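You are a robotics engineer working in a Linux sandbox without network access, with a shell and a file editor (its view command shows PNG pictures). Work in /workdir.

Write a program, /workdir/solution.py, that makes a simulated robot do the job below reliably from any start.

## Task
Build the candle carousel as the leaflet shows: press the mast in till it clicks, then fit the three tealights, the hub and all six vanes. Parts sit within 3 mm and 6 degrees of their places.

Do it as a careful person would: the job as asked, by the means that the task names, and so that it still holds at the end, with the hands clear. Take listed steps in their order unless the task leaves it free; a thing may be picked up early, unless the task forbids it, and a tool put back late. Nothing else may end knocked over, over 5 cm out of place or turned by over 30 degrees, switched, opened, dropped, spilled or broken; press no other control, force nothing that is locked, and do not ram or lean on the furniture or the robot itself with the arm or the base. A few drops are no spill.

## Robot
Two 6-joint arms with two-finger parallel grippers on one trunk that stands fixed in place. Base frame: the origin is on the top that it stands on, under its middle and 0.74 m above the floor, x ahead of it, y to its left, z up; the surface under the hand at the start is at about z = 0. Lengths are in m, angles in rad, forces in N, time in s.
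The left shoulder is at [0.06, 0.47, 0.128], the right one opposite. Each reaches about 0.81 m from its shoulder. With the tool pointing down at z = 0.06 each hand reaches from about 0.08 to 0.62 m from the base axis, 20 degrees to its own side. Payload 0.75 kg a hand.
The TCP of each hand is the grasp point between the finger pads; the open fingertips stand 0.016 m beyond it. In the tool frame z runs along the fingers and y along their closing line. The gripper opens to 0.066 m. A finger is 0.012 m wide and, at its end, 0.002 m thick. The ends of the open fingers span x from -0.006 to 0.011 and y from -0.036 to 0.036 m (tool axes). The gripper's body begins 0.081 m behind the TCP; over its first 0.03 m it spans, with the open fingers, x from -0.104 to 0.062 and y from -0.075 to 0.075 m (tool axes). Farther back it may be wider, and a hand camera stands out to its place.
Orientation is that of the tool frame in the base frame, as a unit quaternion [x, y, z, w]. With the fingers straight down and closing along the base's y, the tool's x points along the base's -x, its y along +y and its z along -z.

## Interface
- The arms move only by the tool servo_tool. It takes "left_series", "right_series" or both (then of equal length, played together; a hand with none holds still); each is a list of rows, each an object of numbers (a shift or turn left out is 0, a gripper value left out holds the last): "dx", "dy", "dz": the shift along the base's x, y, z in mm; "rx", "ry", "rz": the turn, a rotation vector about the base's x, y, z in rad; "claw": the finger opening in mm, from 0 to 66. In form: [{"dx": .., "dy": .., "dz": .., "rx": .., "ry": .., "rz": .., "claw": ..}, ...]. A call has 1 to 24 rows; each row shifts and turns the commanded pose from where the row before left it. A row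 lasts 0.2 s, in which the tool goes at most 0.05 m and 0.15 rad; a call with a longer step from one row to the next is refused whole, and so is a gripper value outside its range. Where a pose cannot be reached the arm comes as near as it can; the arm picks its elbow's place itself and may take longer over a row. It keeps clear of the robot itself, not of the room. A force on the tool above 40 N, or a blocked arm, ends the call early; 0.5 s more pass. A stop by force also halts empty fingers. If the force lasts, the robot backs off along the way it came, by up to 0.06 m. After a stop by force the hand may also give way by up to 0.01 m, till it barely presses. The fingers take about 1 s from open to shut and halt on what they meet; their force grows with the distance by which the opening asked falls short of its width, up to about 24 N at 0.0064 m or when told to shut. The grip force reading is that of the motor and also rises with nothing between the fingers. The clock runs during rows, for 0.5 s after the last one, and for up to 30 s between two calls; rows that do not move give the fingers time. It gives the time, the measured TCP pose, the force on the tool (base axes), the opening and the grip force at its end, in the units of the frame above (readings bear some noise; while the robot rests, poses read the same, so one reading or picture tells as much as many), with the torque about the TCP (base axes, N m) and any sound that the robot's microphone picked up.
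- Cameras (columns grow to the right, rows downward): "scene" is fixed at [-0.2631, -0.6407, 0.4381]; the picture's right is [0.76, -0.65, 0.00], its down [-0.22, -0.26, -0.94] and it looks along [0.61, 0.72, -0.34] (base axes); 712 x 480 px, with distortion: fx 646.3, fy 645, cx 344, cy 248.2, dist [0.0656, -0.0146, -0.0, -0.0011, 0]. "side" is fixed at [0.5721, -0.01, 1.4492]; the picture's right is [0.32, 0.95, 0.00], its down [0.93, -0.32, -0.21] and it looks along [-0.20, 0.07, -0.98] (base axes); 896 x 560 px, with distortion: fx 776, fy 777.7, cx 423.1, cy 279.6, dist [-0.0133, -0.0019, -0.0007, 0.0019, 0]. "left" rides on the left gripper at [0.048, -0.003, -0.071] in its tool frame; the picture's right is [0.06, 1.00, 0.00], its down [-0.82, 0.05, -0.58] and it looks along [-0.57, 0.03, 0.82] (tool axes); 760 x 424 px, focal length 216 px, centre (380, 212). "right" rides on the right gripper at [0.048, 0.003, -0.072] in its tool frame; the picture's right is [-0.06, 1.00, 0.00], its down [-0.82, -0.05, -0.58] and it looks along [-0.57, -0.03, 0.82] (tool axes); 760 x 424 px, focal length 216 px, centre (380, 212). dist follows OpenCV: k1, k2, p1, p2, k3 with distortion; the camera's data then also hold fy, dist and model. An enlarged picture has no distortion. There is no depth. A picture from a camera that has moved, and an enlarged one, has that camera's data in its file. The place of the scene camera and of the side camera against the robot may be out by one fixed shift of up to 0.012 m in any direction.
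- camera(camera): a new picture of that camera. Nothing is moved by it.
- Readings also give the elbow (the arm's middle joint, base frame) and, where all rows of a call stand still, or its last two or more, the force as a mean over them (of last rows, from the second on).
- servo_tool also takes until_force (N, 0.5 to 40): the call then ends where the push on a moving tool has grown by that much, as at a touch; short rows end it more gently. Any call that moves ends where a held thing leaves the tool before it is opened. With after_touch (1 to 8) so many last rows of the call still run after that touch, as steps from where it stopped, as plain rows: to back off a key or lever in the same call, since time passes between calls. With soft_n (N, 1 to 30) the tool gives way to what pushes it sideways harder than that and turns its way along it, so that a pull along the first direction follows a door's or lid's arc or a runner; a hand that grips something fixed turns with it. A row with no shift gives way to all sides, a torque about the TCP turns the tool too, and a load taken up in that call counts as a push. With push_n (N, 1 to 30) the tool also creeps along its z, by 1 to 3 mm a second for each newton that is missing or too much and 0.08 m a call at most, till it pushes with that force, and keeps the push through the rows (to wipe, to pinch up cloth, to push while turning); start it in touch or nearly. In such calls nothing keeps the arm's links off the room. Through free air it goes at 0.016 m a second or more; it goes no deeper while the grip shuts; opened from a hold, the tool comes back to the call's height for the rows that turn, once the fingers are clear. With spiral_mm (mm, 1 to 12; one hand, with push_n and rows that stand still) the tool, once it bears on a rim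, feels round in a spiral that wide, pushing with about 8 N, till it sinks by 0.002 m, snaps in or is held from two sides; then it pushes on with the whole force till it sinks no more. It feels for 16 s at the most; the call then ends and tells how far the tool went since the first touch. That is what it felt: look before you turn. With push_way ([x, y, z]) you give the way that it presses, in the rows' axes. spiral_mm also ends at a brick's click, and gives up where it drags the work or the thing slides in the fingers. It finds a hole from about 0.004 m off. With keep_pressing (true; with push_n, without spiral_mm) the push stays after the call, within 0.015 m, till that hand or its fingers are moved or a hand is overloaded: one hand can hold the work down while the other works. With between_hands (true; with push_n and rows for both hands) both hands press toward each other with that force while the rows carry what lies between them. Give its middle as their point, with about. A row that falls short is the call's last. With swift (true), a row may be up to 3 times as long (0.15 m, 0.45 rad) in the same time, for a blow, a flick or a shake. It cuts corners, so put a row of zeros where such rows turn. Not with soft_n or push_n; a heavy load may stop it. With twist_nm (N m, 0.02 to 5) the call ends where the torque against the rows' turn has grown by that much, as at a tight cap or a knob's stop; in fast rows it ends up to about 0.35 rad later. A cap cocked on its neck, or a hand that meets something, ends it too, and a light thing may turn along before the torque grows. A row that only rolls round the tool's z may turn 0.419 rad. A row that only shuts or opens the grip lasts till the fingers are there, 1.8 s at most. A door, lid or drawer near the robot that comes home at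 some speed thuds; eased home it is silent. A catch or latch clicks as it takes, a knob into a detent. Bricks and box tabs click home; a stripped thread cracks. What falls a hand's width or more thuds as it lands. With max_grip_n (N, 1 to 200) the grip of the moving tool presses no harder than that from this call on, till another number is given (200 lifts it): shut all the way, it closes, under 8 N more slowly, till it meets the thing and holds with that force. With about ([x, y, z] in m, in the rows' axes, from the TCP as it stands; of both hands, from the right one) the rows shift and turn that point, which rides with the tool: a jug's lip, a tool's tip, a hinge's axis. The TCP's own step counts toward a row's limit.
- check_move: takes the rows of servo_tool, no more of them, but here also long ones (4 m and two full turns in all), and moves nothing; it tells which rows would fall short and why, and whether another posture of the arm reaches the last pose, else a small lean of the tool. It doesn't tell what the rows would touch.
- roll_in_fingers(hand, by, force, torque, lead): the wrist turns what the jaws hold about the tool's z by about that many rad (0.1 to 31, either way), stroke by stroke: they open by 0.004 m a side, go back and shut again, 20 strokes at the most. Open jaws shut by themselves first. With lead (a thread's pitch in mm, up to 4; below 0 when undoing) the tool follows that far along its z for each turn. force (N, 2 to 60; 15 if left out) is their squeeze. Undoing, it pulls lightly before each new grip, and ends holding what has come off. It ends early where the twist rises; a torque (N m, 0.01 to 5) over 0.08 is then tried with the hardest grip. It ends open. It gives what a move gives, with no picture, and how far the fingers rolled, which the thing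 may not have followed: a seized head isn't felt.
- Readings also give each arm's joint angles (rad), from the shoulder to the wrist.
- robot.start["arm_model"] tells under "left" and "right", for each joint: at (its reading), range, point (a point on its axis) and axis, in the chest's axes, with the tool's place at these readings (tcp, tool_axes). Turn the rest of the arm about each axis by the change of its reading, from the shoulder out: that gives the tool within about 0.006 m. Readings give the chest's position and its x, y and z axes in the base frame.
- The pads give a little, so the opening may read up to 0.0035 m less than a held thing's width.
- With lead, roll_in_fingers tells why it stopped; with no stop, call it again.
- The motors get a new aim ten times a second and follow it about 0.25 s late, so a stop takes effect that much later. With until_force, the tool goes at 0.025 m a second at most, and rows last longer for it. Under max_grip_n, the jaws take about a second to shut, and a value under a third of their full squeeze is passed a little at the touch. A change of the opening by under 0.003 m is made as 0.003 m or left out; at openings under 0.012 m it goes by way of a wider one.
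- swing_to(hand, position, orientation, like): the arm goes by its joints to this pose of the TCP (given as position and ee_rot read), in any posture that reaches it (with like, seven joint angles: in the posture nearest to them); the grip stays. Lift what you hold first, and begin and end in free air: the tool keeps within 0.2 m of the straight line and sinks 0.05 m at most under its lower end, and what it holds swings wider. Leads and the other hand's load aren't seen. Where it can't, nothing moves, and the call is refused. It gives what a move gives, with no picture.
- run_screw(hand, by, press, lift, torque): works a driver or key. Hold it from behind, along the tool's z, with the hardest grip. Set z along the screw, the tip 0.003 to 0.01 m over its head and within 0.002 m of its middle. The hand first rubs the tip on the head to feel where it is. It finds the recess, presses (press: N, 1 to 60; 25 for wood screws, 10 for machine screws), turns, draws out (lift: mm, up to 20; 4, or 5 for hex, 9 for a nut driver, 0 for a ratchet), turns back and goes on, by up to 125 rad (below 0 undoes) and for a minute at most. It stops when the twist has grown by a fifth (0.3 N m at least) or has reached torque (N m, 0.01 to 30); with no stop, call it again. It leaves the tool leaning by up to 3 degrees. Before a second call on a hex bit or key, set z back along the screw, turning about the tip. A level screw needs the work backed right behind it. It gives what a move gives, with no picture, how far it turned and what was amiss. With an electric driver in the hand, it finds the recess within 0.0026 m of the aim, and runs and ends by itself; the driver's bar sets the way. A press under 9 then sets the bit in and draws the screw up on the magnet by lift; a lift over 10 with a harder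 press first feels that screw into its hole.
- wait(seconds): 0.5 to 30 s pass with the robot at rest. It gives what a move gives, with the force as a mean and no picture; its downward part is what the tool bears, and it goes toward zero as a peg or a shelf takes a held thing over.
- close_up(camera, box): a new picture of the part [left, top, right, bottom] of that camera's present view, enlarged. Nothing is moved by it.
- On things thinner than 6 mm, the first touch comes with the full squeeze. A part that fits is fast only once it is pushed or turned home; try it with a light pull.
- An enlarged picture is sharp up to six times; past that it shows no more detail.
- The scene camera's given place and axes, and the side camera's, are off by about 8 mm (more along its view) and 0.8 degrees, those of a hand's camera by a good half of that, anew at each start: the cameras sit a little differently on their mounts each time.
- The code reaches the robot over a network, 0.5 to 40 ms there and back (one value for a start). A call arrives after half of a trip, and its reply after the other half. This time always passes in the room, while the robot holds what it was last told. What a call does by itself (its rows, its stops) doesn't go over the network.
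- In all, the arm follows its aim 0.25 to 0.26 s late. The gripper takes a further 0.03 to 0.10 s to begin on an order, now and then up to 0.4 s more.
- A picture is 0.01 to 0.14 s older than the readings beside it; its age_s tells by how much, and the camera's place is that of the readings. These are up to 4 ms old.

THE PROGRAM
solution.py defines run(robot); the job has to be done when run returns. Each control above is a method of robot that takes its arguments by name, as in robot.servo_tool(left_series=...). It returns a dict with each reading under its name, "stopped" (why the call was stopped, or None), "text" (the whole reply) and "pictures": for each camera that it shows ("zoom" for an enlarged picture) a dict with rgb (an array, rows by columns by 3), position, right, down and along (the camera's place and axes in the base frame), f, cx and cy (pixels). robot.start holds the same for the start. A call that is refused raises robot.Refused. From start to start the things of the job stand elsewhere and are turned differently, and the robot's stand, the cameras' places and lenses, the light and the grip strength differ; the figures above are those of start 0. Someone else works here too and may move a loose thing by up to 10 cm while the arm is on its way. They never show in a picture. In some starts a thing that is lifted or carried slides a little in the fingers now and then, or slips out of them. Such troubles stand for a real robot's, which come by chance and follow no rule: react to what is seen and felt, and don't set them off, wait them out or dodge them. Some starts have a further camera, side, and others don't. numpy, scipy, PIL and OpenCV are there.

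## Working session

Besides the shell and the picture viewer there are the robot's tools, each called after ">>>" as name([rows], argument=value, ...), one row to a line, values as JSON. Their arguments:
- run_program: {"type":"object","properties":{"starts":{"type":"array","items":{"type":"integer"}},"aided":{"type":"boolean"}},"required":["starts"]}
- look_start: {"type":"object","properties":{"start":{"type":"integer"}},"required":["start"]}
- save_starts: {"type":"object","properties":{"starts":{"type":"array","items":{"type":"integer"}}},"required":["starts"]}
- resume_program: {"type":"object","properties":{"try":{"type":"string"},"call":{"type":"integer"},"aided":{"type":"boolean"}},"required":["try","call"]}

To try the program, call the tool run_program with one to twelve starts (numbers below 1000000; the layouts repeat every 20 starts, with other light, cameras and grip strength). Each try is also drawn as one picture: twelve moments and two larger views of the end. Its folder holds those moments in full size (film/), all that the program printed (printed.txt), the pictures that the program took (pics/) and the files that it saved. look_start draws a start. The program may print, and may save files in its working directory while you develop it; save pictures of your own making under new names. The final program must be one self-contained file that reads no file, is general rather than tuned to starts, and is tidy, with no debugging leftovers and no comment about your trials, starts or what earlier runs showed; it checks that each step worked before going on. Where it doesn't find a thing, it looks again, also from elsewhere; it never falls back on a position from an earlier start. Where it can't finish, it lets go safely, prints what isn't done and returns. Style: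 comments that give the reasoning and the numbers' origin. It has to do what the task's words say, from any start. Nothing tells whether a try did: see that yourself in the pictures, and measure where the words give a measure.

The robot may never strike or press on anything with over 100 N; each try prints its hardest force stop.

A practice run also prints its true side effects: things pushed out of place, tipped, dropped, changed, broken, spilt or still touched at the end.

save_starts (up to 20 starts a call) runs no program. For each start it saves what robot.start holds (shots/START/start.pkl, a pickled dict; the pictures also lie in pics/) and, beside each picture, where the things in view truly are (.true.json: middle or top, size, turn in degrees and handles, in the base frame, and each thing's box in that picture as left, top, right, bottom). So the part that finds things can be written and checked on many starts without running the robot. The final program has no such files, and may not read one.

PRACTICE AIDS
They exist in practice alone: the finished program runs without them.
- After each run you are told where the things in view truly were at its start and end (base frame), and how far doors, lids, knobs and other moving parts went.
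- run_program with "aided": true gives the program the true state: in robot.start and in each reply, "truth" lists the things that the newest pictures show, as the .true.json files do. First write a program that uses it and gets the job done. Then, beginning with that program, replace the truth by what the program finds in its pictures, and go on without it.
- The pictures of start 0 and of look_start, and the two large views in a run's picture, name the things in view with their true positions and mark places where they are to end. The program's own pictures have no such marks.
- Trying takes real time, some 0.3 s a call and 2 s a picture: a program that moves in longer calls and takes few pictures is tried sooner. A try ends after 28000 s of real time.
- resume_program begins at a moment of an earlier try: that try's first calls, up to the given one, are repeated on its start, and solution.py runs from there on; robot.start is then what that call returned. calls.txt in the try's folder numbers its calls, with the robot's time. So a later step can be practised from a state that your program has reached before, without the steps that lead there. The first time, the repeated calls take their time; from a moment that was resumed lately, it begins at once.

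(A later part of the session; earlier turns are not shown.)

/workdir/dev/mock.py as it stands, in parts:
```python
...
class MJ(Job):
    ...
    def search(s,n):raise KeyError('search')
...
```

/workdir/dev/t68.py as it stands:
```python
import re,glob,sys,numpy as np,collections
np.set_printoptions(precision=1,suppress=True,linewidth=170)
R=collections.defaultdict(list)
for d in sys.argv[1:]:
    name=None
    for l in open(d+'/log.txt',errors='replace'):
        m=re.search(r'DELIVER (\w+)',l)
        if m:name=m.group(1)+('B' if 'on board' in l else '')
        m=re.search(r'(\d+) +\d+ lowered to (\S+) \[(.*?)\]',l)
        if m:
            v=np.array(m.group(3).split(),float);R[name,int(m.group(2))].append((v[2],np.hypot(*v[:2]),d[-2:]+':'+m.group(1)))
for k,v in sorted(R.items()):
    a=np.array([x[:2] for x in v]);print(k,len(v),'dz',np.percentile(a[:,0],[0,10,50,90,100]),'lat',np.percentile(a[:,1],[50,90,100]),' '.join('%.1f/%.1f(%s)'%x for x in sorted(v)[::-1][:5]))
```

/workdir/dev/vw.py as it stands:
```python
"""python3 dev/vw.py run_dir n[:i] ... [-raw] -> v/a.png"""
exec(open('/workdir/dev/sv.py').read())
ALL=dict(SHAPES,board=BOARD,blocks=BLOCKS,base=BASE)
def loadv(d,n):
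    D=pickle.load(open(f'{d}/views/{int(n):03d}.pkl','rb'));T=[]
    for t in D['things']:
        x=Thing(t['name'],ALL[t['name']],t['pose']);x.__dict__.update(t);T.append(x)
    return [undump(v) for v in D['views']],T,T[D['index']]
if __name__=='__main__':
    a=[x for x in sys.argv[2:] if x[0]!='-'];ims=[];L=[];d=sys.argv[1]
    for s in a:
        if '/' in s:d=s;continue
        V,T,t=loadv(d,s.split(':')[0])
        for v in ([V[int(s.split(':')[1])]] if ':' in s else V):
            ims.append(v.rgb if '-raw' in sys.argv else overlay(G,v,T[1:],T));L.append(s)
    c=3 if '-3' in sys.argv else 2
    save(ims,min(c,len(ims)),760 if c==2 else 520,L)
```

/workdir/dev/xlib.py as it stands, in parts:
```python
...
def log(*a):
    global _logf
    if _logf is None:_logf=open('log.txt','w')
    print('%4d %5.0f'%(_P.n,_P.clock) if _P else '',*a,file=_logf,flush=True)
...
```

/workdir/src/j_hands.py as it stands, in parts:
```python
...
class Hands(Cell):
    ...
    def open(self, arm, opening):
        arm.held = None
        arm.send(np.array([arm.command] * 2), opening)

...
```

```bash
cd /workdir; cat dev/t67.py | head -40; python3 dev/t67.py runs/031_* | cut -c1-200 | head -40; python3 dev/t68.py runs/031_* | cut -c1-200 | head -30
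```

```text
import re,glob,sys,numpy as np,collections
R=collections.defaultdict(list)
for d in sys.argv[1:]:
    L=open(d+'/log.txt',errors='replace').read().split('\n')
    for i,l in enumerate(L):
        m=re.search(r'refit (\w+) share ([\d.]+) (\d+) \[(.*)\]',l)
        if not m:continue
        e=re.search(r'view (\d+) ERR \[(.*?)\] yaw (\S+) tilt (\S+)/(\d+)',L[i+1])
        if not e:continue
        kind='pick' if 'PLAN' in L[i-1] else 'aim' if 'DELIVER' in L[i-1] and 'MEET' not in L[i-1] else 'meet' if 'DELIVER' in L[i-1] else 'held' if 'shut on' in L[i-1] else 'other'
        R[m.group(1),kind].append((float(m.group(2)),int(m.group(3)),np.linalg.norm(np.array(e.group(2).split(),float)),abs(float(e.group(4))-float(e.group(5))),np.linalg.norm(np.array(m.group(4).split(),float)[:3]),d[-2:],e.group(1)))
for k,v in sorted(R.items()):
    s=np.array([x[0] for x in v]);er=np.array([x[2] for x in v])
    print(k,len(v),'share pct',np.percentile(s,[1,5,25,50]).round(2),'err',np.percentile(er,[50,90,99]).round(1))
    if k[1]!='other':
        print('   low:',' '.join('%.2f/%d:e%.1f,t%.0f(%s:%s)'%(x[0],x[1],x[2],x[3],x[5],x[6]) for x in sorted(v)[:7]))
        print('   moved:',' '.join('m%.1f s%.2f:e%.1f(%s:%s)'%(x[4],x[0],x[2],x[5],x[6]) for x in sorted(v,key=lambda x:-x[4])[:6]))
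('base', 'other') 57 share pct [0.79 0.81 0.86 0.9 ] err [0.6 0.9 1.4]
('hub', 'aim') 12 share pct [0.95 0.96 0.97 0.98] err [0.8 1.1 1.4]
   low: 0.95/208:e1.2,t1(69:57) 0.96/159:e0.8,t1(79:33) 0.96/211:e1.4,t1(86:26) 0.97/157:e1.1,t0(71:28) 0.97/172:e0.8,t0(70:33) 0.98/218:e0.7,t0(76:34) 0.99/156:e0.4,t1(73:29)
   moved: m3.7 s0.99:e0.6(72:33) m0.4 s0.96:e1.4(86:26) m0.4 s0.95:e1.2(69:57) m0.4 s0.99:e0.9(78:30) m0.4 s0.96:e0.8(79:33) m0.3 s0.97:e1.1(71:28)
('hub', 'held') 12 share pct [0.98 0.99 0.99 1.  ] err [0.9 1.1 1.4]
   low: 0.98/171:e1.0,t0(74:28) 0.99/158:e0.7,t1(79:32) 0.99/171:e0.3,t0(71:27) 0.99/173:e0.9,t0(75:30) 0.99/210:e0.9,t0(86:25) 1.00/156:e0.7,t0(73:28) 1.00/160:e0.5,t0(77:29)
   moved: m0.6 s0.99:e0.7(79:32) m0.5 s1.00:e0.8(69:56) m0.5 s1.00:e1.0(70:32) m0.4 s1.00:e1.4(76:33) m0.3 s1.00:e1.1(72:32) m0.3 s0.99:e0.9(75:30)
('hub', 'other') 363 share pct [0.82 0.88 0.96 0.98] err [0.8 1.3 2. ]
('hub', 'pick') 12 share pct [0.98 0.99 0.99 1.  ] err [0.7 1.2 1.4]
   low: 0.98/287:e1.2,t0(69:55) 0.99/252:e0.5,t0(77:28) 0.99/257:e0.9,t0(71:26) 0.99/262:e0.6,t0(79:31) 0.99/295:e0.7,t0(86:24) 1.00/242:e0.8,t0(72:31) 1.00/245:e0.7,t0(74:27)
   moved: m1.4 s1.00:e1.4(76:32) m1.3 s1.00:e1.1(70:31) m1.3 s0.99:e0.6(79:31) m1.0 s1.00:e0.8(72:31) m0.9 s0.98:e1.2(69:55) m0.9 s0.99:e0.9(71:26)
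('mast', 'aim') 15 share pct [0.44 0.62 0.78 0.85] err [ 2.8 11.9 33.1]
   low: 0.40/224:e36.5,t27(69:3) 0.71/154:e11.4,t175(69:24) 0.77/145:e12.3,t176(69:9) 0.78/193:e5.1,t0(76:3) 0.79/154:e1.7,t0(78:3) 0.81/161:e1.8,t1(79:3) 0.84/160:e2.8,t1(75:3)
   moved: m11.8 s0.40:e36.5(69:3) m1.0 s0.85:e2.1(71:3) m0.7 s0.85:e1.5(86:3) m0.7 s0.78:e5.1(76:3) m0.5 s0.93:e3.1(74:3) m0.3 s0.81:e1.8(79:3)
('mast', 'held') 14 share pct [0.58 0.62 0.92 0.92] err [ 2.5  9.4 29.8]
   low: 0.57/211:e12.1,t2(69:8) 0.65/200:e32.4,t2(69:2) 0.84/218:e2.5,t0(71:2) 0.92/214:e1.2,t0(86:2) 0.92/221:e2.1,t1(70:2) 0.92/222:e2.7,t0(72:2) 0.92/225:e2.5,t1(69:33)
   moved: m1.9 s0.93:e2.8(74:2) m1.5 s0.84:e2.5(71:2) m1.4 s0.65:e32.4(69:2) m1.0 s0.92:e2.5(69:33) m0.9 s0.97:e2.5(75:2) m0.7 s0.96:e1.5(79:2)
('mast', 'other') 41 share pct [0.23 0.46 0.63 0.75] err [ 1.2 12.6 27.7]
('mast', 'pick') 16 share pct [0.18 0.24 0.9  0.93] err [ 2.1 49.8 98. ]
   low: 0.16/227:e99.9,t75(69:31) 0.26/223:e87.6,t90(69:6) 0.63/228:e12.0,t1(69:7) 0.89/223:e1.3,t0(86:1) 0.90/223:e1.9,t0(76:1) 0.92/232:e1.9,t0(69:32) 0.93/227:e2.0,t1(70:1)
   moved: m6.4 s0.26:e87.6(69:6) m5.6 s0.16:e99.9(69:31) m2.2 s0.96:e2.5(72:1) m2.2 s0.96:e2.5(75:1) m2.0 s0.95:e2.6(74:1) m1.9 s0.93:e2.5(77:1)
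('tealight', 'aim') 47 share pct [0.57 0.62 0.72 0.77] err [0.8 1.1 1.8]
   low: 0.54/285:e0.4,t1(69:44) 0.60/278:e0.5,t0(74:8) 0.61/273:e1.0,t3(73:13) 0.66/277:e0.8,t0(76:13) 0.66/279:e1.1,t1(71:13) 0.67/289:e2.1,t0(73:8) 0.69/276:e0.6,t0(72:17)
   moved: m1.4 s0.75:e0.7(78:9) m1.4 s0.72:e0.6(72:22) m1.4 s0.67:e2.1(73:8) m1.3 s0.78:e1.2(76:8) m1.2 s0.85:e0.9(70:17) m1.0 s0.82:e0.7(73:18)
('tealight', 'held') 47 share pct [0.63 0.68 0.74 0.79] err [0.9 1.9 3. ]
   low: 0.63/270:e2.6,t1(71:12) 0.64/275:e1.4,t0(72:8) 0.68/276:e0.6,t2(74:7) 0.69/275:e0.4,t1(70:24) 0.69/275:e2.8,t2(76:7) 0.69/278:e0.2,t1(76:20) 0.70/283:e0.8,t0(69:43)
   moved: m4.6 s0.90:e1.0(79:7) m2.3 s0.83:e1.7(72:21) m1.9 s0.83:e2.7(72:24) m1.2 s0.83:e0.8(73:20) m1.2 s0.74:e1.8(73:17) m1.2 s0.69:e0.2(76:20)
('tealight', 'other') 83 share pct [0.59 0.62 0.74 0.79] err [0.7 1.5 6.6]
('tealight', 'pick') 51 share pct [0.07 0.36 0.71 0.79] err [ 0.9  3.9 94.4]
   low: 0.03/295:e91.1,t0(70:6) 0.11/294:e97.7,t12(79:18) 0.21/294:e29.8,t1(78:6) 0.52/296:e0.7,t0(72:6) 0.58/296:e0.5,t0(72:7) 0.61/290:e1.4,t0(71:6) 0.65/266:e0.8,t0(75:6)
   moved: m7.4 s0.21:e29.8(78:6) m4.2 s0.66:e4.2(73:6) m4.1 s0.71:e4.4(79:6) m3.2 s0.72:e3.9(76:6) m2.9 s0.82:e2.0(73:16) m2.4 s0.03:e91.1(70:6)
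('vane', 'aim') 73 share pct [0.72 0.78 0.88 0.91] err [1.1 1.9 2.3]
   low: 0.70/105:e1.1,t1(86:51) 0.73/139:e2.2,t1(86:33) 0.77/136:e2.2,t0(72:42) 0.77/154:e0.3,t0(86:79) 0.79/153:e0.9,t0(77:38) 0.82/141:e1.4,t0(79:40) 0.83/47:e2.0,t0(74:68)
   moved: m1.2 s0.89:e1.7(70:42) m1.1 s0.90:e2.2(76:118) m1.1 s0.83:e2.0(74:68) m1.0 s0.77:e0.3(86:79) m1.0 s0.94:e0.9(74:106) m1.0 s0.94:e1.3(70:66)
('vane', 'held') 134 share pct [0.69 0.75 0.83 0.88] err [1.2 2.1 2.7]
   low: 0.61/132:e1.9,t0(70:51) 0.68/184:e1.4,t1(78:50) 0.71/127:e1.0,t3(86:76) 0.73/163:e1.0,t1(75:69) 0.73/183:e1.3,t1(77:75) 0.74/234:e1.0,t0(74:91) 0.75/187:e0.6,t1(77:57)
   moved: m4.2 s0.71:e1.0(86:76) m2.8 s0.81:e2.1(70:63) m2.4 s0.96:e2.1(73:51) m2.3 s0.90:e0.5(78:36) m2.3 s0.81:e1.8(70:41) m2.3 s0.74:e1.0(74:91)
('vane', 'meet') 65 share pct [0.62 0.7  0.84 0.9 ] err [1.2 2.3 3.1]
   low: 0.59/272:e0.9,t3(78:37) 0.64/246:e2.7,t0(71:57) 0.69/200:e1.0,t2(74:104) 0.69/268:e1.1,t1(74:90) 0.72/257:e2.8,t0(71:59) 0.76/197:e2.6,t2(78:49) 0.78/239:e1.0,t0(73:66)
   moved: m8.3 s0.93:e1.4(70:96) m8.2 s0.90:e2.4(72:70) m5.3 s0.86:e1.2(72:50) m4.7 s0.93:e1.3(72:80) m4.0 s0.85:e2.2(70:40) m3.0 s0.94:e3.8(79:56)
('hub', -5) 1 dz [6.7 6.7 6.7 6.7 6.7] lat [0.7 0.7 0.7] 6.7/0.7(70:185)
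('hub', -1) 12 dz [0.4 0.6 0.9 1.9 2.6] lat [0.5 0.7 1.2] 2.6/0.7(70:184) 2.0/0.4(77:160) 1.1/0.6(73:162) 1.0/1.2(74:169) 1.0/0.4(76:164)
('hub', 14) 14 dz [-2.6 -1.8 -0.7  4.4  7.4] lat [0.4 0.8 1.2] 7.4/0.5(69:282) 5.5/0.5(69:273) 1.9/0.7(74:168) -0.5/0.8(86:132) -0.5/0.3(71:145)
('hub', 24) 14 dz [-1.5 -1.3 -0.7  1.4  5.5] lat [0.3 0.7 0.8] 5.5/0.5(73:160) 1.6/0.4(72:183) 0.9/0.1(74:167) -0.1/0.3(71:144) -0.1/0.4(77:158)
('hub', 37) 14 dz [-1.4 -0.8  1.1  2.2  3.2] lat [1.  1.8 1.9] 3.2/1.7(75:153) 2.2/0.9(72:178) 2.0/0.3(78:163) 2.0/1.9(71:142) 1.5/1.2(77:155)
('mast', -1) 18 dz [ 0.3  2.7  4.2 10.6 11.7] lat [2.1 3.7 5.5] 11.7/2.2(69:91) 11.1/3.6(69:102) 10.4/5.5(69:110) 10.4/3.5(69:122) 7.3/3.4(76:49)
('mast', 7) 19 dz [-1.9 -1.3  1.8  3.4 17.2] lat [0.7 1.2 6.7] 17.2/6.7(69:136) 3.6/0.7(69:90) 3.3/0.8(69:101) 2.7/1.0(69:109) 2.6/1.0(86:52)
('mast', 17) 19 dz [-3.5 -1.4 -0.4  1.1  8.3] lat [0.5 1.  4.3] 8.3/4.3(69:135) 1.9/0.8(69:145) 0.9/0.7(78:49) 0.4/0.7(76:47) 0.3/0.8(69:55)
('mast', 30) 1 dz [-2.5 -2.5 -2.5 -2.5 -2.5] lat [0.7 0.7 0.7] -2.5/0.7(69:50)
('tealight', -1) 38 dz [0.4 0.9 1.3 2.4 5.3] lat [0.7 1.1 2. ] 5.3/0.6(76:129) 4.9/0.8(76:125) 2.6/0.9(70:155) 2.5/0.6(74:100) 2.3/1.2(74:79)
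('tealight', 9) 38 dz [-3.1 -2.  -0.1  1.1  1.4] lat [0.5 0.9 2. ] 1.4/0.5(78:102) 1.4/0.4(74:78) 1.3/0.6(72:152) 1.2/0.5(76:128) 1.1/0.4(86:106)
('tealightB', -1) 11 dz [0.3 0.6 1.2 1.6 1.8] lat [0.6 1.1 1.4] 1.8/0.7(74:117) 1.6/0.6(70:132) 1.5/0.7(70:78) 1.4/0.7(77:112) 1.3/0.5(73:114)
('tealightB', 3) 11 dz [-0.7 -0.1  0.6  1.2  1.3] lat [0.6 0.8 0.8] 1.3/0.6(72:97) 1.2/0.5(74:116) 1.2/0.3(77:111) 1.1/0.7(73:113) 1.0/0.7(75:107)
('vane', -7) 1 dz [5.5 5.5 5.5 5.5 5.5] lat [0.9 0.9 0.9] 5.5/0.9(69:437)
('vane', -3) 74 dz [ 1.2  1.4  2.1  3.2 12.5] lat [0.5 1.2 2. ] 12.5/1.5(74:219) 11.2/0.3(70:351) 6.2/0.7(69:436) 3.9/0.4(76:441) 3.6/0.3(71:227)
('vane', 7) 82 dz [-4.7 -2.5  0.3  3.9  5.8] lat [0.6 1.1 1.5] 5.8/0.9(73:248) 5.1/1.1(75:395) 4.8/0.7(74:200) 4.7/0.6(76:388) 4.6/0.6(76:397)
('vane', 17) 82 dz [-3.1 -1.6 -0.1  1.3  4.5] lat [0.5 0.8 2.7] 4.5/1.1(79:202) 3.5/0.3(71:187) 2.3/2.7(75:394) 1.7/0.5(71:269) 1.5/0.4(78:371)
```

```bash
cd /workdir; f(){ grep -av '^ *[~^]*$' runs/031_start$1/log.txt | grep -av '^  File\|^    \w' | awk -v a=$2 -v b=$3 '($1+0>=a && $1+0<=b)' | cut -c1-150; }; f 69 30 200 | grep -av "lowered\|left share\|right share\| vane \[\| tealight \[" | head -64; python3 dev/vw.py runs/031_start69 1 2 3 7 8 9 -3
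```

```text
  34    53 fingers 0.9818840579710145 [-1.15 -0.1   0.8   3.15  2.09  2.46] [0.37 3.72]
  34    53 hub [1.2  1.22 1.46 1.46] share 0.89 [ 17.55 310.24   9.28]
  34    53 found [('tealight', array([-109.43,  390.64,   20.86])), ('tealight', array([-130.15,  118.2 ,   20.67])), ('tealight', array([-58.69, 246.
  34    53 STATE survey call 34
  34    53 PLAN mast [ 70. 150.  88.] l w12 lean0 c0.35 -> l w12 lean0 c0.38 on base yaw -90 spin 0
  36    64 refit mast share 0.97 223 [ 0.    0.1   1.14 -0.37  0.2  -0.26]
  36    64    view 1 ERR [0.3 0.6 1.1] yaw 0.0 tilt 0.4/0 true [ 70. 150.  88.] -90
  41    70 at grasp [-0.29  0.3  -0.3 ]
  42    71 shut on 11.8 of 12.5 32.8
  45    73 refit mast share 0.65 200 [ 1.4  -0.07 -0.3   0.32  0.4  -0.07]
  45    73    view 2 ERR [-0.3 -2.5 32.3] yaw 0.0 tilt 1.1/3 true [ 72. 153.  89.] -101
  45    73 DELIVER mast l w12 lean-1 c0.00 -> l w12 lean0 c0.46 on base yaw -60 spin 0
  47    76 refit mast share 0.40 224 [11.45 -1.88  2.36 -1.56  0.73  0.21]
  47    76    view 3 ERR [-24.1   3.   27.2] yaw 0.0 tilt 1.7/29 true [26. -2. 97.] -135
  47    76 show [ 0.52  0.83  1.    1.31  1.52 -2.87]
  49    79 refit mast share 0.12 202 [-1.03  2.88  2.78 -8.1  -6.38  1.79]
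  49    79    view 4 ERR [-24.    3.4  27.2] yaw 0.0 tilt 1.9/29 true [26. -3. 97.] -136
  49    79 refit base share 0.92 185 [-0.02  0.39 -0.65  0.04  0.02  0.01]
  49    79    view 5 ERR [-0.   0.4 -0.6] yaw 0.0 tilt 0.0/0 true [-10.   0.  19.] -90
  64    98 STATE mast0 call 64
  64    98 PLAN mast [-10.     0.34  89.35] l w12 lean0 c0.38 -> l w12 lean0 c0.38 on base yaw -90 spin 0
  66   102 refit mast share 0.26 223 [-1.57 -6.2   0.18 -1.41 -0.19 -0.13]
  66   102    view 6 ERR [-63.   27.3  54.4] yaw -0.0 tilt 0.0/90 true [ 53. -27.  35.] 81
  66   102 TROUBLE Traceback (most recent call last):
  66   102 STATE mast0 call 66
  70   106 mast [0.91 0.87] share 0.50 [117.96 -37.48  36.1 ]
  70   106 found [('mast', array([ 64.6 , -29.17,  36.05]))] hints []
  70   106 STATE mast0 call 70
  70   106 PLAN mast [ 64.6  -29.17  36.05] l w12 lean27 c1.43 -> l w12 lean90 c1.48 on base yaw -90 spin 0
  74   117 refit mast share 0.63 228 [-0.06 -0.4   0.1  -0.09 -0.12  0.84]
  74   117    view 7 ERR [11.8 -1.5  1.3] yaw 0.0 tilt 90.9/90 true [ 53. -27.  35.] 81
  81   124 at grasp [-0.51  0.3  -0.42]
  82   125 shut on 12.0 of 12.5 33.0
  85   127 refit mast share 0.57 211 [-0.15 -0.42  0.32  0.19  1.2  -0.91]
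  85   127    view 8 ERR [11.7 -2.9 -0.6] yaw 0.0 tilt 92.3/90 true [ 52. -26.  61.] 81
  85   127 DELIVER mast l w12 lean-1 c0.00 -> l w12 lean91 c0.55 on base yaw -90 spin 0
  88   136 refit mast share 0.77 145 [-0.09  0.13  0.01 -0.55  0.58 -0.03]
  88   136    view 9 ERR [-0.1  0.3 12.3] yaw -0.0 tilt 1.3/177 true [-11.   0. 108.] -16
  88   136 refit base share 0.91 57 [ 0.16 -0.49 -0.08 -0.06 -0.07 -0.17]
  88   136    view 10 ERR [ 0.1 -0.5 -0.1] yaw -0.2 tilt 0.1/0 true [-10.   0.  19.] -90
  93   142 refit mast share 0.63 150 [-0.34  0.12  0.02 -0.23  0.13 -0.01]
  93   142    view 11 ERR [ 0.2  0.1 12.6] yaw -0.0 tilt 2.3/177 true [-9.  1. 96.] -16
  93   142 show [0.8  0.29 1.45 0.68 0.91 0.5 ]
  95   145 refit mast share 0.46 225 [-0.    1.73 -0.75 -0.95  0.84  0.14]
  95   145    view 12 ERR [ 1.   3.2 12.1] yaw -0.0 tilt 3.4/177 true [-9.  1. 96.] -16
  96   145 refit mast share 0.61 223 [-0.21 -0.35  0.18  0.6  -0.38 -0.41]
  96   145    view 13 ERR [ 0.3  2.  12.3] yaw -0.0 tilt 2.7/177 true [-9.  1. 96.] -16
  96   145 refit base share 0.89 53 [ 0.2  -0.42 -0.18 -0.04 -0.06 -0.13]
  96   145    view 14 ERR [ 0.2 -0.4 -0.2] yaw -0.1 tilt 0.1/0 true [-10.   0.  19.] -90
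 104   153 refit mast share 0.66 156 [-0.36  0.16  0.02 -0.16  0.25 -0.04]
 104   153    view 15 ERR [ 0.3 -0.5 11.6] yaw -0.0 tilt 1.1/179 true [-9. -1. 99.] -16
 104   153 show [0.8  0.28 1.46 0.68 0.91 0.5 ]
 106   154 refit mast share 0.51 223 [ 0.79  0.71 -0.93  0.04 -0.17  0.13]
 106   154    view 16 ERR [ 0.8  0.3 10.6] yaw -0.0 tilt 1.0/179 true [-9. -1. 99.] -16
 107   154 refit mast share 0.63 226 [-0.73  0.16  0.44  0.56  0.05  0.21]
 107   154    view 17 ERR [ 0.1 -0.2 11.1] yaw -0.0 tilt 0.4/179 true [-9. -1. 99.] -16
 107   154 refit base share 0.92 53 [ 0.3  -0.68 -0.18 -0.07 -0.05 -0.22]
 107   154    view 18 ERR [ 0.3 -0.7 -0.2] yaw -0.2 tilt 0.1/0 true [-10.   0.  19.] -90
 112   160 refit mast share 0.70 154 [ 0.13  3.87  3.28  1.76  0.16 -0.15]
 112   160    view 19 ERR [-0.3 -0.  14.6] yaw -0.0 tilt 1.4/176 true [-8. -2. 98.] -17
 112   160 show [0.8  0.28 1.45 0.68 0.92 0.5 ]
 114   161 refit mast share 0.47 228 [ 0.21  3.26 -1.55  0.84  1.01  0.43]
 114   161    view 20 ERR [ 1.2  2.2 13. ] yaw -0.0 tilt 2.5/176 true [-8. -2. 98.] -17
 115   161 refit mast share 0.64 228 [-0.73 -5.13 -1.75 -1.57 -0.93  1.72]
```

View /workdir/v/a.png

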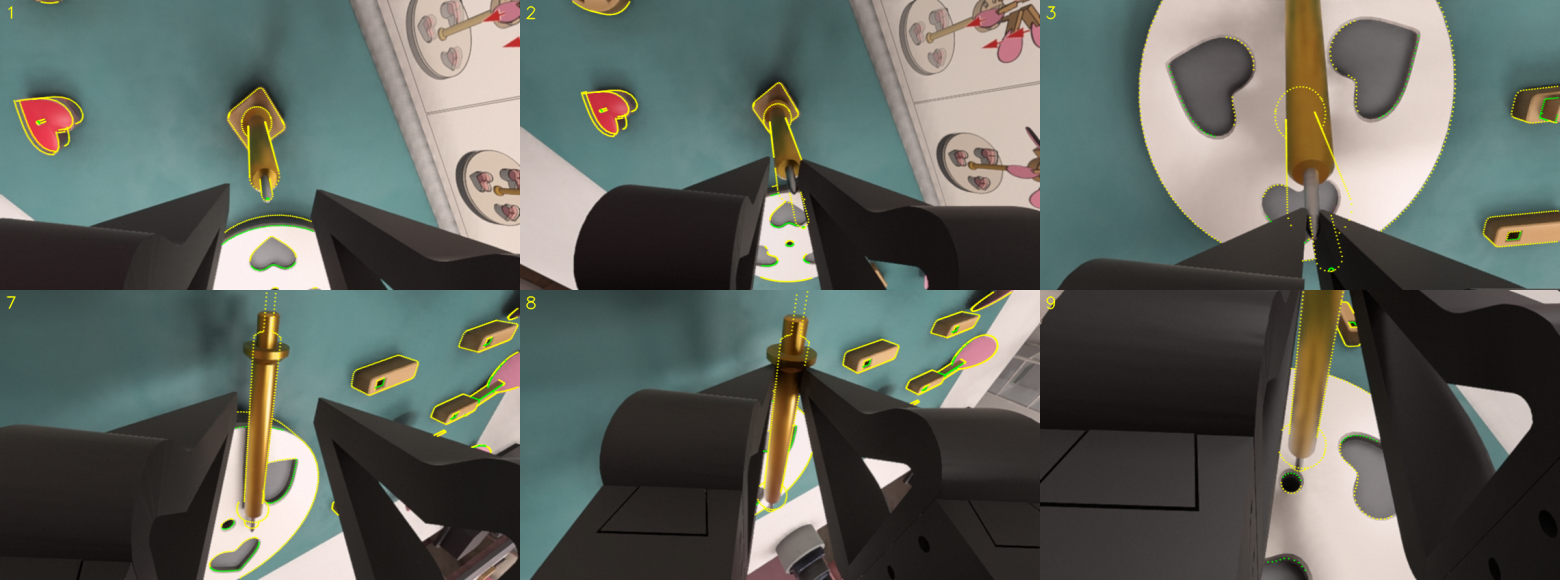

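```bash
cd /workdir
f(){ grep -av '^ *[~^]*$' runs/031_start$1/log.txt | grep -av '^  File\|^    \w' | awk -v a=$2 -v b=$3 '($1+0>=a && $1+0<=b)' | cut -c1-130; }; n=$(grep -a -B12 "vane doesn't go in" runs/031_start76/log.txt | grep -a TROUBLE | awk '{print $1}'); f 76 $((n-42)) $((n+28)) | grep -a "lowered\|ERR\|DELIVER\|rotor" | head -48; python3 - <<'E'
import re,glob,numpy as np,collections
R=collections.defaultdict(list)
for f in glob.glob('/workdir/runs/0[23][0-9]_*/log.txt'):
    if f.split('/')[-2][:3] not in('024','025','029','031') or '031_start69' in f:continue
    L=open(f,errors='replace').read().split('\n');k=0
    for i,l in enumerate(L):
        m=re.search(r'refit mast share ([\d.]+)',l)
        if m:
            prev=L[i-1];kind='pick' if 'PLAN' in prev else 'held' if 'shut on' in prev else 'aim' if 'DELIVER' in prev else 'show' if ' show ' in prev else 'seated' if 'off seat' in L[min(i+2,len(L)-1)] else 'other'
            R[kind].append(float(m.group(1)))
for k,v in R.items():print(k,len(v),np.sort(v)[:8])
E
```

```text
 375   590    view 86 ERR [ 0.1 -0.2 -1.2] yaw -0.3 tilt 1.0/0 true [-102. -278.   29.] 144
 382   597    view 87 ERR [-0.9  0.3 -1.3] yaw -0.2 tilt 3.3/3 true [-101. -277.   64.] 144
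 382   597 DELIVER vane r w9 lean-1 c0.00 -> r w9 lean28 c0.58 on hub yaw -153 spin 0
 385   604    view 88 ERR [-0.6 -0.3 -0.3] yaw 0.1 tilt 6.2/6 true [-63. -29. 191.] -153
 385   604 rotor 0.62 0
 385   604    view 89 ERR [ 0.2 -0.4 -0.4] yaw 0.3 tilt 0.7/2 true [-10.   0. 161.] 87
 387   607 lowered to 17 [-0.48  0.4  -0.11] [-4.5, -10.7, -4.0]
 388   609 lowered to 7 [-0.44  0.46  4.72] [1.5, 8.8, 4.7]
 390   610    view 90 ERR [-0.9 -0.8 -0.6] yaw -0.4 tilt 1.6/2 true [-63. -28. 184.] -152
 392   614    view 91 ERR [ 0.3 -1.  -0.8] yaw -1.5 tilt 1.5/2 true [-63. -28. 184.] -152
 393   614    view 92 ERR [-0.4 -0.6 -1. ] yaw -0.6 tilt 1.8/2 true [-63. -28. 184.] -152
 393   614 rotor 0.77 -0
 393   614    view 93 ERR [ 0.3  0.3 -0.6] yaw -0.1 tilt 0.4/0 true [-10.   0. 161.] 87
 396   617 lowered to 17 [0.2  0.71 0.55] [1.2, 5.8, 0.3]
 397   619 lowered to 7 [-0.39  0.39  4.64] [4.1, 11.5, 6.8]
 399   620    view 94 ERR [-0.9  0.  -0.6] yaw 0.1 tilt 1.3/2 true [-64. -28. 185.] -153
 401   621    view 95 ERR [ 0.  -1.1 -0.1] yaw -0.9 tilt 1.4/2 true [-64. -27. 185.] -153
 402   621    view 96 ERR [-0.9 -1.  -0.6] yaw -0.1 tilt 1.6/2 true [-64. -27. 185.] -153
 402   621 rotor 0.87 -0
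 402   621    view 97 ERR [ 0.4  0.2 -0.5] yaw 0.5 tilt 0.3/1 true [-10.   0. 161.] 86
 404   623 lowered to 17 [0.43 0.01 0.54] [1.4, 3.6, 2.1]
 405   625 lowered to 7 [-0.44  0.16  4.31] [1.4, 4.9, 3.3]
 407   626    view 98 ERR [-0.8 -0.8 -0.5] yaw -0.1 tilt 1.3/2 true [-64. -27. 186.] -153
 409   627    view 99 ERR [-0.3 -1.  -0.3] yaw -0.9 tilt 1.4/2 true [-64. -27. 186.] -153
 410   627    view 100 ERR [-0.8 -0.7 -0.5] yaw -0.3 tilt 1.6/2 true [-64. -27. 186.] -153
 410   627 rotor 0.68 -1
 410   627    view 101 ERR [ 0.7  0.1 -0.3] yaw -0.3 tilt 0.1/1 true [-10.   0. 161.] 86
 415   633 lowered to 17 [ 0.03  0.42 -3.13] [5.9, 12.8, 3.4]
 416   634 lowered to 7 [-0.63  0.89  4.59] [4.3, 10.5, 6.6]
 418   636    view 102 ERR [-0.2 -0.9 -0.5] yaw 0.2 tilt 1.7/2 true [-65. -25. 185.] -154
 418   636 DELIVER vane r w9 lean-1 c0.00 -> r w9 lean24 c1.33 on hub yaw -119 spin 35
 422   649 rotor 0.96 -2
 422   649    view 103 ERR [ 0.3  0.1 -0.6] yaw 0.2 tilt 0.5/1 true [-10.   0. 161.] 84
 429   657 rotor 0.87 -5
 429   657    view 104 ERR [ 0.2  0.2 -0.7] yaw 0.1 tilt 0.5/1 true [-10.   0. 161.] 114
 431   659 rotor 0.87 -0
 431   659    view 105 ERR [ 0.3  0.1 -0.6] yaw 0.1 tilt 0.4/1 true [-10.   0. 161.] 114
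 431   659 DELIVER vane r w9 lean-1 c0.00 -> r w9 lean24 c0.55 on hub yaw -126 spin 0
 434   668    view 106 ERR [-0.8 -0.4 -1. ] yaw 0.4 tilt 1.1/2 true [-47. -49. 190.] -126
 436   672    view 107 ERR [-0.1 -1.1 -0.9] yaw 0.5 tilt 1.5/2 true [-47. -48. 190.] -126
 437   672    view 108 ERR [-0.4 -1.  -1.1] yaw 0.5 tilt 1.5/2 true [-47. -48. 190.] -126
 437   672 rotor 0.75 0
 437   672    view 109 ERR [ 0.3 -0.3 -0.5] yaw -0.2 tilt 0.2/1 true [-10.   0. 161.] 114
 439   675 lowered to 17 [-0.53  0.   -1.  ] [1.2, 0.7, -2.7]
 440   676 lowered to 7 [-0.56  0.02 -1.46] [5.7, 10.7, 2.1]
 441   678 lowered to -3 [0.32 0.18 3.87] [4.1, 8.1, 2.9]
 442   678    view 110 ERR [-0.8 -1.  -1.2] yaw -0.3 tilt 2.1/2 true [-45. -49. 163.] -126
pick 41 [0.89 0.9  0.9  0.9  0.91 0.91 0.91 0.91]
held 41 [0.84 0.87 0.89 0.89 0.9  0.91 0.91 0.92]
aim 41 [0.76 0.77 0.78 0.78 0.78 0.79 0.79 0.79]
seated 41 [0.83 0.83 0.87 0.87 0.87 0.88 0.88 0.88]
other 47 [0.45 0.64 0.65 0.67 0.67 0.67 0.68 0.7 ]
show 4 [0.79 0.8  0.92 0.96]
```

```bash
cd /workdir; cat > dev/t76.py <<'E'
# relative error (held vane - hub) at aim, radial/tangential; and whether the entry then worked
import re,glob,sys,numpy as np
R=[]
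for d in sys.argv[1:]:
    L=open(d+'/log.txt',errors='replace').read().split('\n');ev=eh=None;l17=None
    for i,l in enumerate(L):
        m=re.search(r'refit (\w+) share',l)
        if m:
            e=re.search(r'ERR \[(.*?)\] yaw (\S+) tilt (\S+)/(\d+) true \[(.*?)\] (\S+)',L[i+1])
            if e and m.group(1)=='vane':ev=np.array(e.group(1).split(),float);yw=np.radians(float(e.group(6)));dy=float(e.group(2));dt=float(e.group(3))-float(e.group(4))
            if e and m.group(1)=='hub':eh=np.array(e.group(1).split(),float)
        m=re.search(r'lowered to (17|7) \[(.*?)\]',l)
        if m and ev is not None and eh is not None:
            o=np.array(m.group(2).split(),float)
            if m.group(1)=='17':l17=o;continue
            r=np.array([np.cos(yw),np.sin(yw),0]);t=np.array([-r[1],r[0],0]);e=ev-eh
            R.append((e@r,e@t,e[2],l17@r,l17@t,o@r,o[2],dt))
R=np.array(R);bad=R[:,6]>4
np.set_printoptions(precision=2,suppress=True,linewidth=150)
print(len(R),bad.sum(),'cols: err r,t,z; off17 r,t; off7 r, dz, dtilt');print(R.mean(0),R.std(0));print(R[bad])
true_r=R[:,3]-R[:,0]
for a,b in zip([-9,-1.5,-1,-.5,0,.5,1],[-1.5,-1,-.5,0,.5,1,9]):
    k=(true_r>a)&(true_r<=b);print(a,b,k.sum(),bad[k].sum())
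E
python3 dev/t76.py runs/024_* runs/025_* runs/029_* runs/031_*
```

```text
274 19 cols: err r,t,z; off17 r,t; off7 r, dz, dtilt
[ 0.46 -0.04 -0.39 -0.06 -0.    0.02  0.22 -0.02] [0.45 0.4  0.6  0.49 0.47 0.44 2.37 0.55]
[[ 0.9   0.03  0.4  -0.77  0.14 -0.58  4.41 -0.4 ]
 [ 0.98 -0.12 -0.7  -0.46 -0.38 -0.99  4.18  0.4 ]
 [ 0.18 -0.61 -0.2   1.28  0.78  1.58  5.97 -0.5 ]
 [ 0.14 -0.49 -0.5   0.16  0.39  1.3   5.25 -0.2 ]
 [ 0.34 -0.29 -0.1   0.19 -0.03  0.81  4.87  0.  ]
 [-0.54 -0.35  0.2  -0.84  0.03  0.47  4.46  0.1 ]
 [ 0.46  0.91  0.3  -0.49  0.1   0.1   5.33  0.6 ]
 [-0.12 -0.19  0.1  -0.13  0.72  0.1   5.01 -0.2 ]
 [ 0.66  0.29  0.3  -0.09 -0.26 -0.12  4.81  0.1 ]
 [ 1.5  -0.26  0.   -0.65 -0.29 -0.34  4.94 -0.5 ]
 [ 0.3  -0.09 -0.3  -0.17  0.49 -0.85  4.18 -0.1 ]
 [ 0.67 -0.22 -0.1  -0.23  0.59 -0.65  5.79  0.2 ]
 [ 0.18  0.22 -0.7  -0.43 -0.36 -0.61  4.84  1.2 ]
 [ 0.78 -0.72 -1.   -0.74  0.18 -0.45  4.24  0.7 ]
 [ 0.29  0.29 -0.7  -1.62 -2.19 -0.92  5.08 -0.2 ]
 [ 0.67 -0.45  0.1   0.25 -0.57  0.18  4.72  0.2 ]
 [ 1.04  0.47 -0.4  -0.51 -0.53  0.16  4.64 -0.2 ]
 [ 1.7   0.48 -0.1  -0.39  0.19  0.32  4.31 -0.4 ]
 [ 1.7   0.03 -0.2  -0.22 -0.36  0.16  4.59 -0.4 ]]
-9 -1.5 21 7
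-1.5 -1 32 1
-1 -0.5 96 4
-0.5 0 62 5
0 0.5 46 1
0.5 1 13 0
1 9 4 1
```

```bash
cd /workdir; wc -l src/*.py
```

```text
   300 src/a_geom.py
   125 src/b_models.py
   271 src/c_vision.py
   129 src/d_kinematics.py
   226 src/e_arm.py
   219 src/f_scene.py
   233 src/g_finding.py
   228 src/h_cell.py
   374 src/i_grasps.py
   435 src/j_hands.py
   358 src/k_job.py
  2898 total
```

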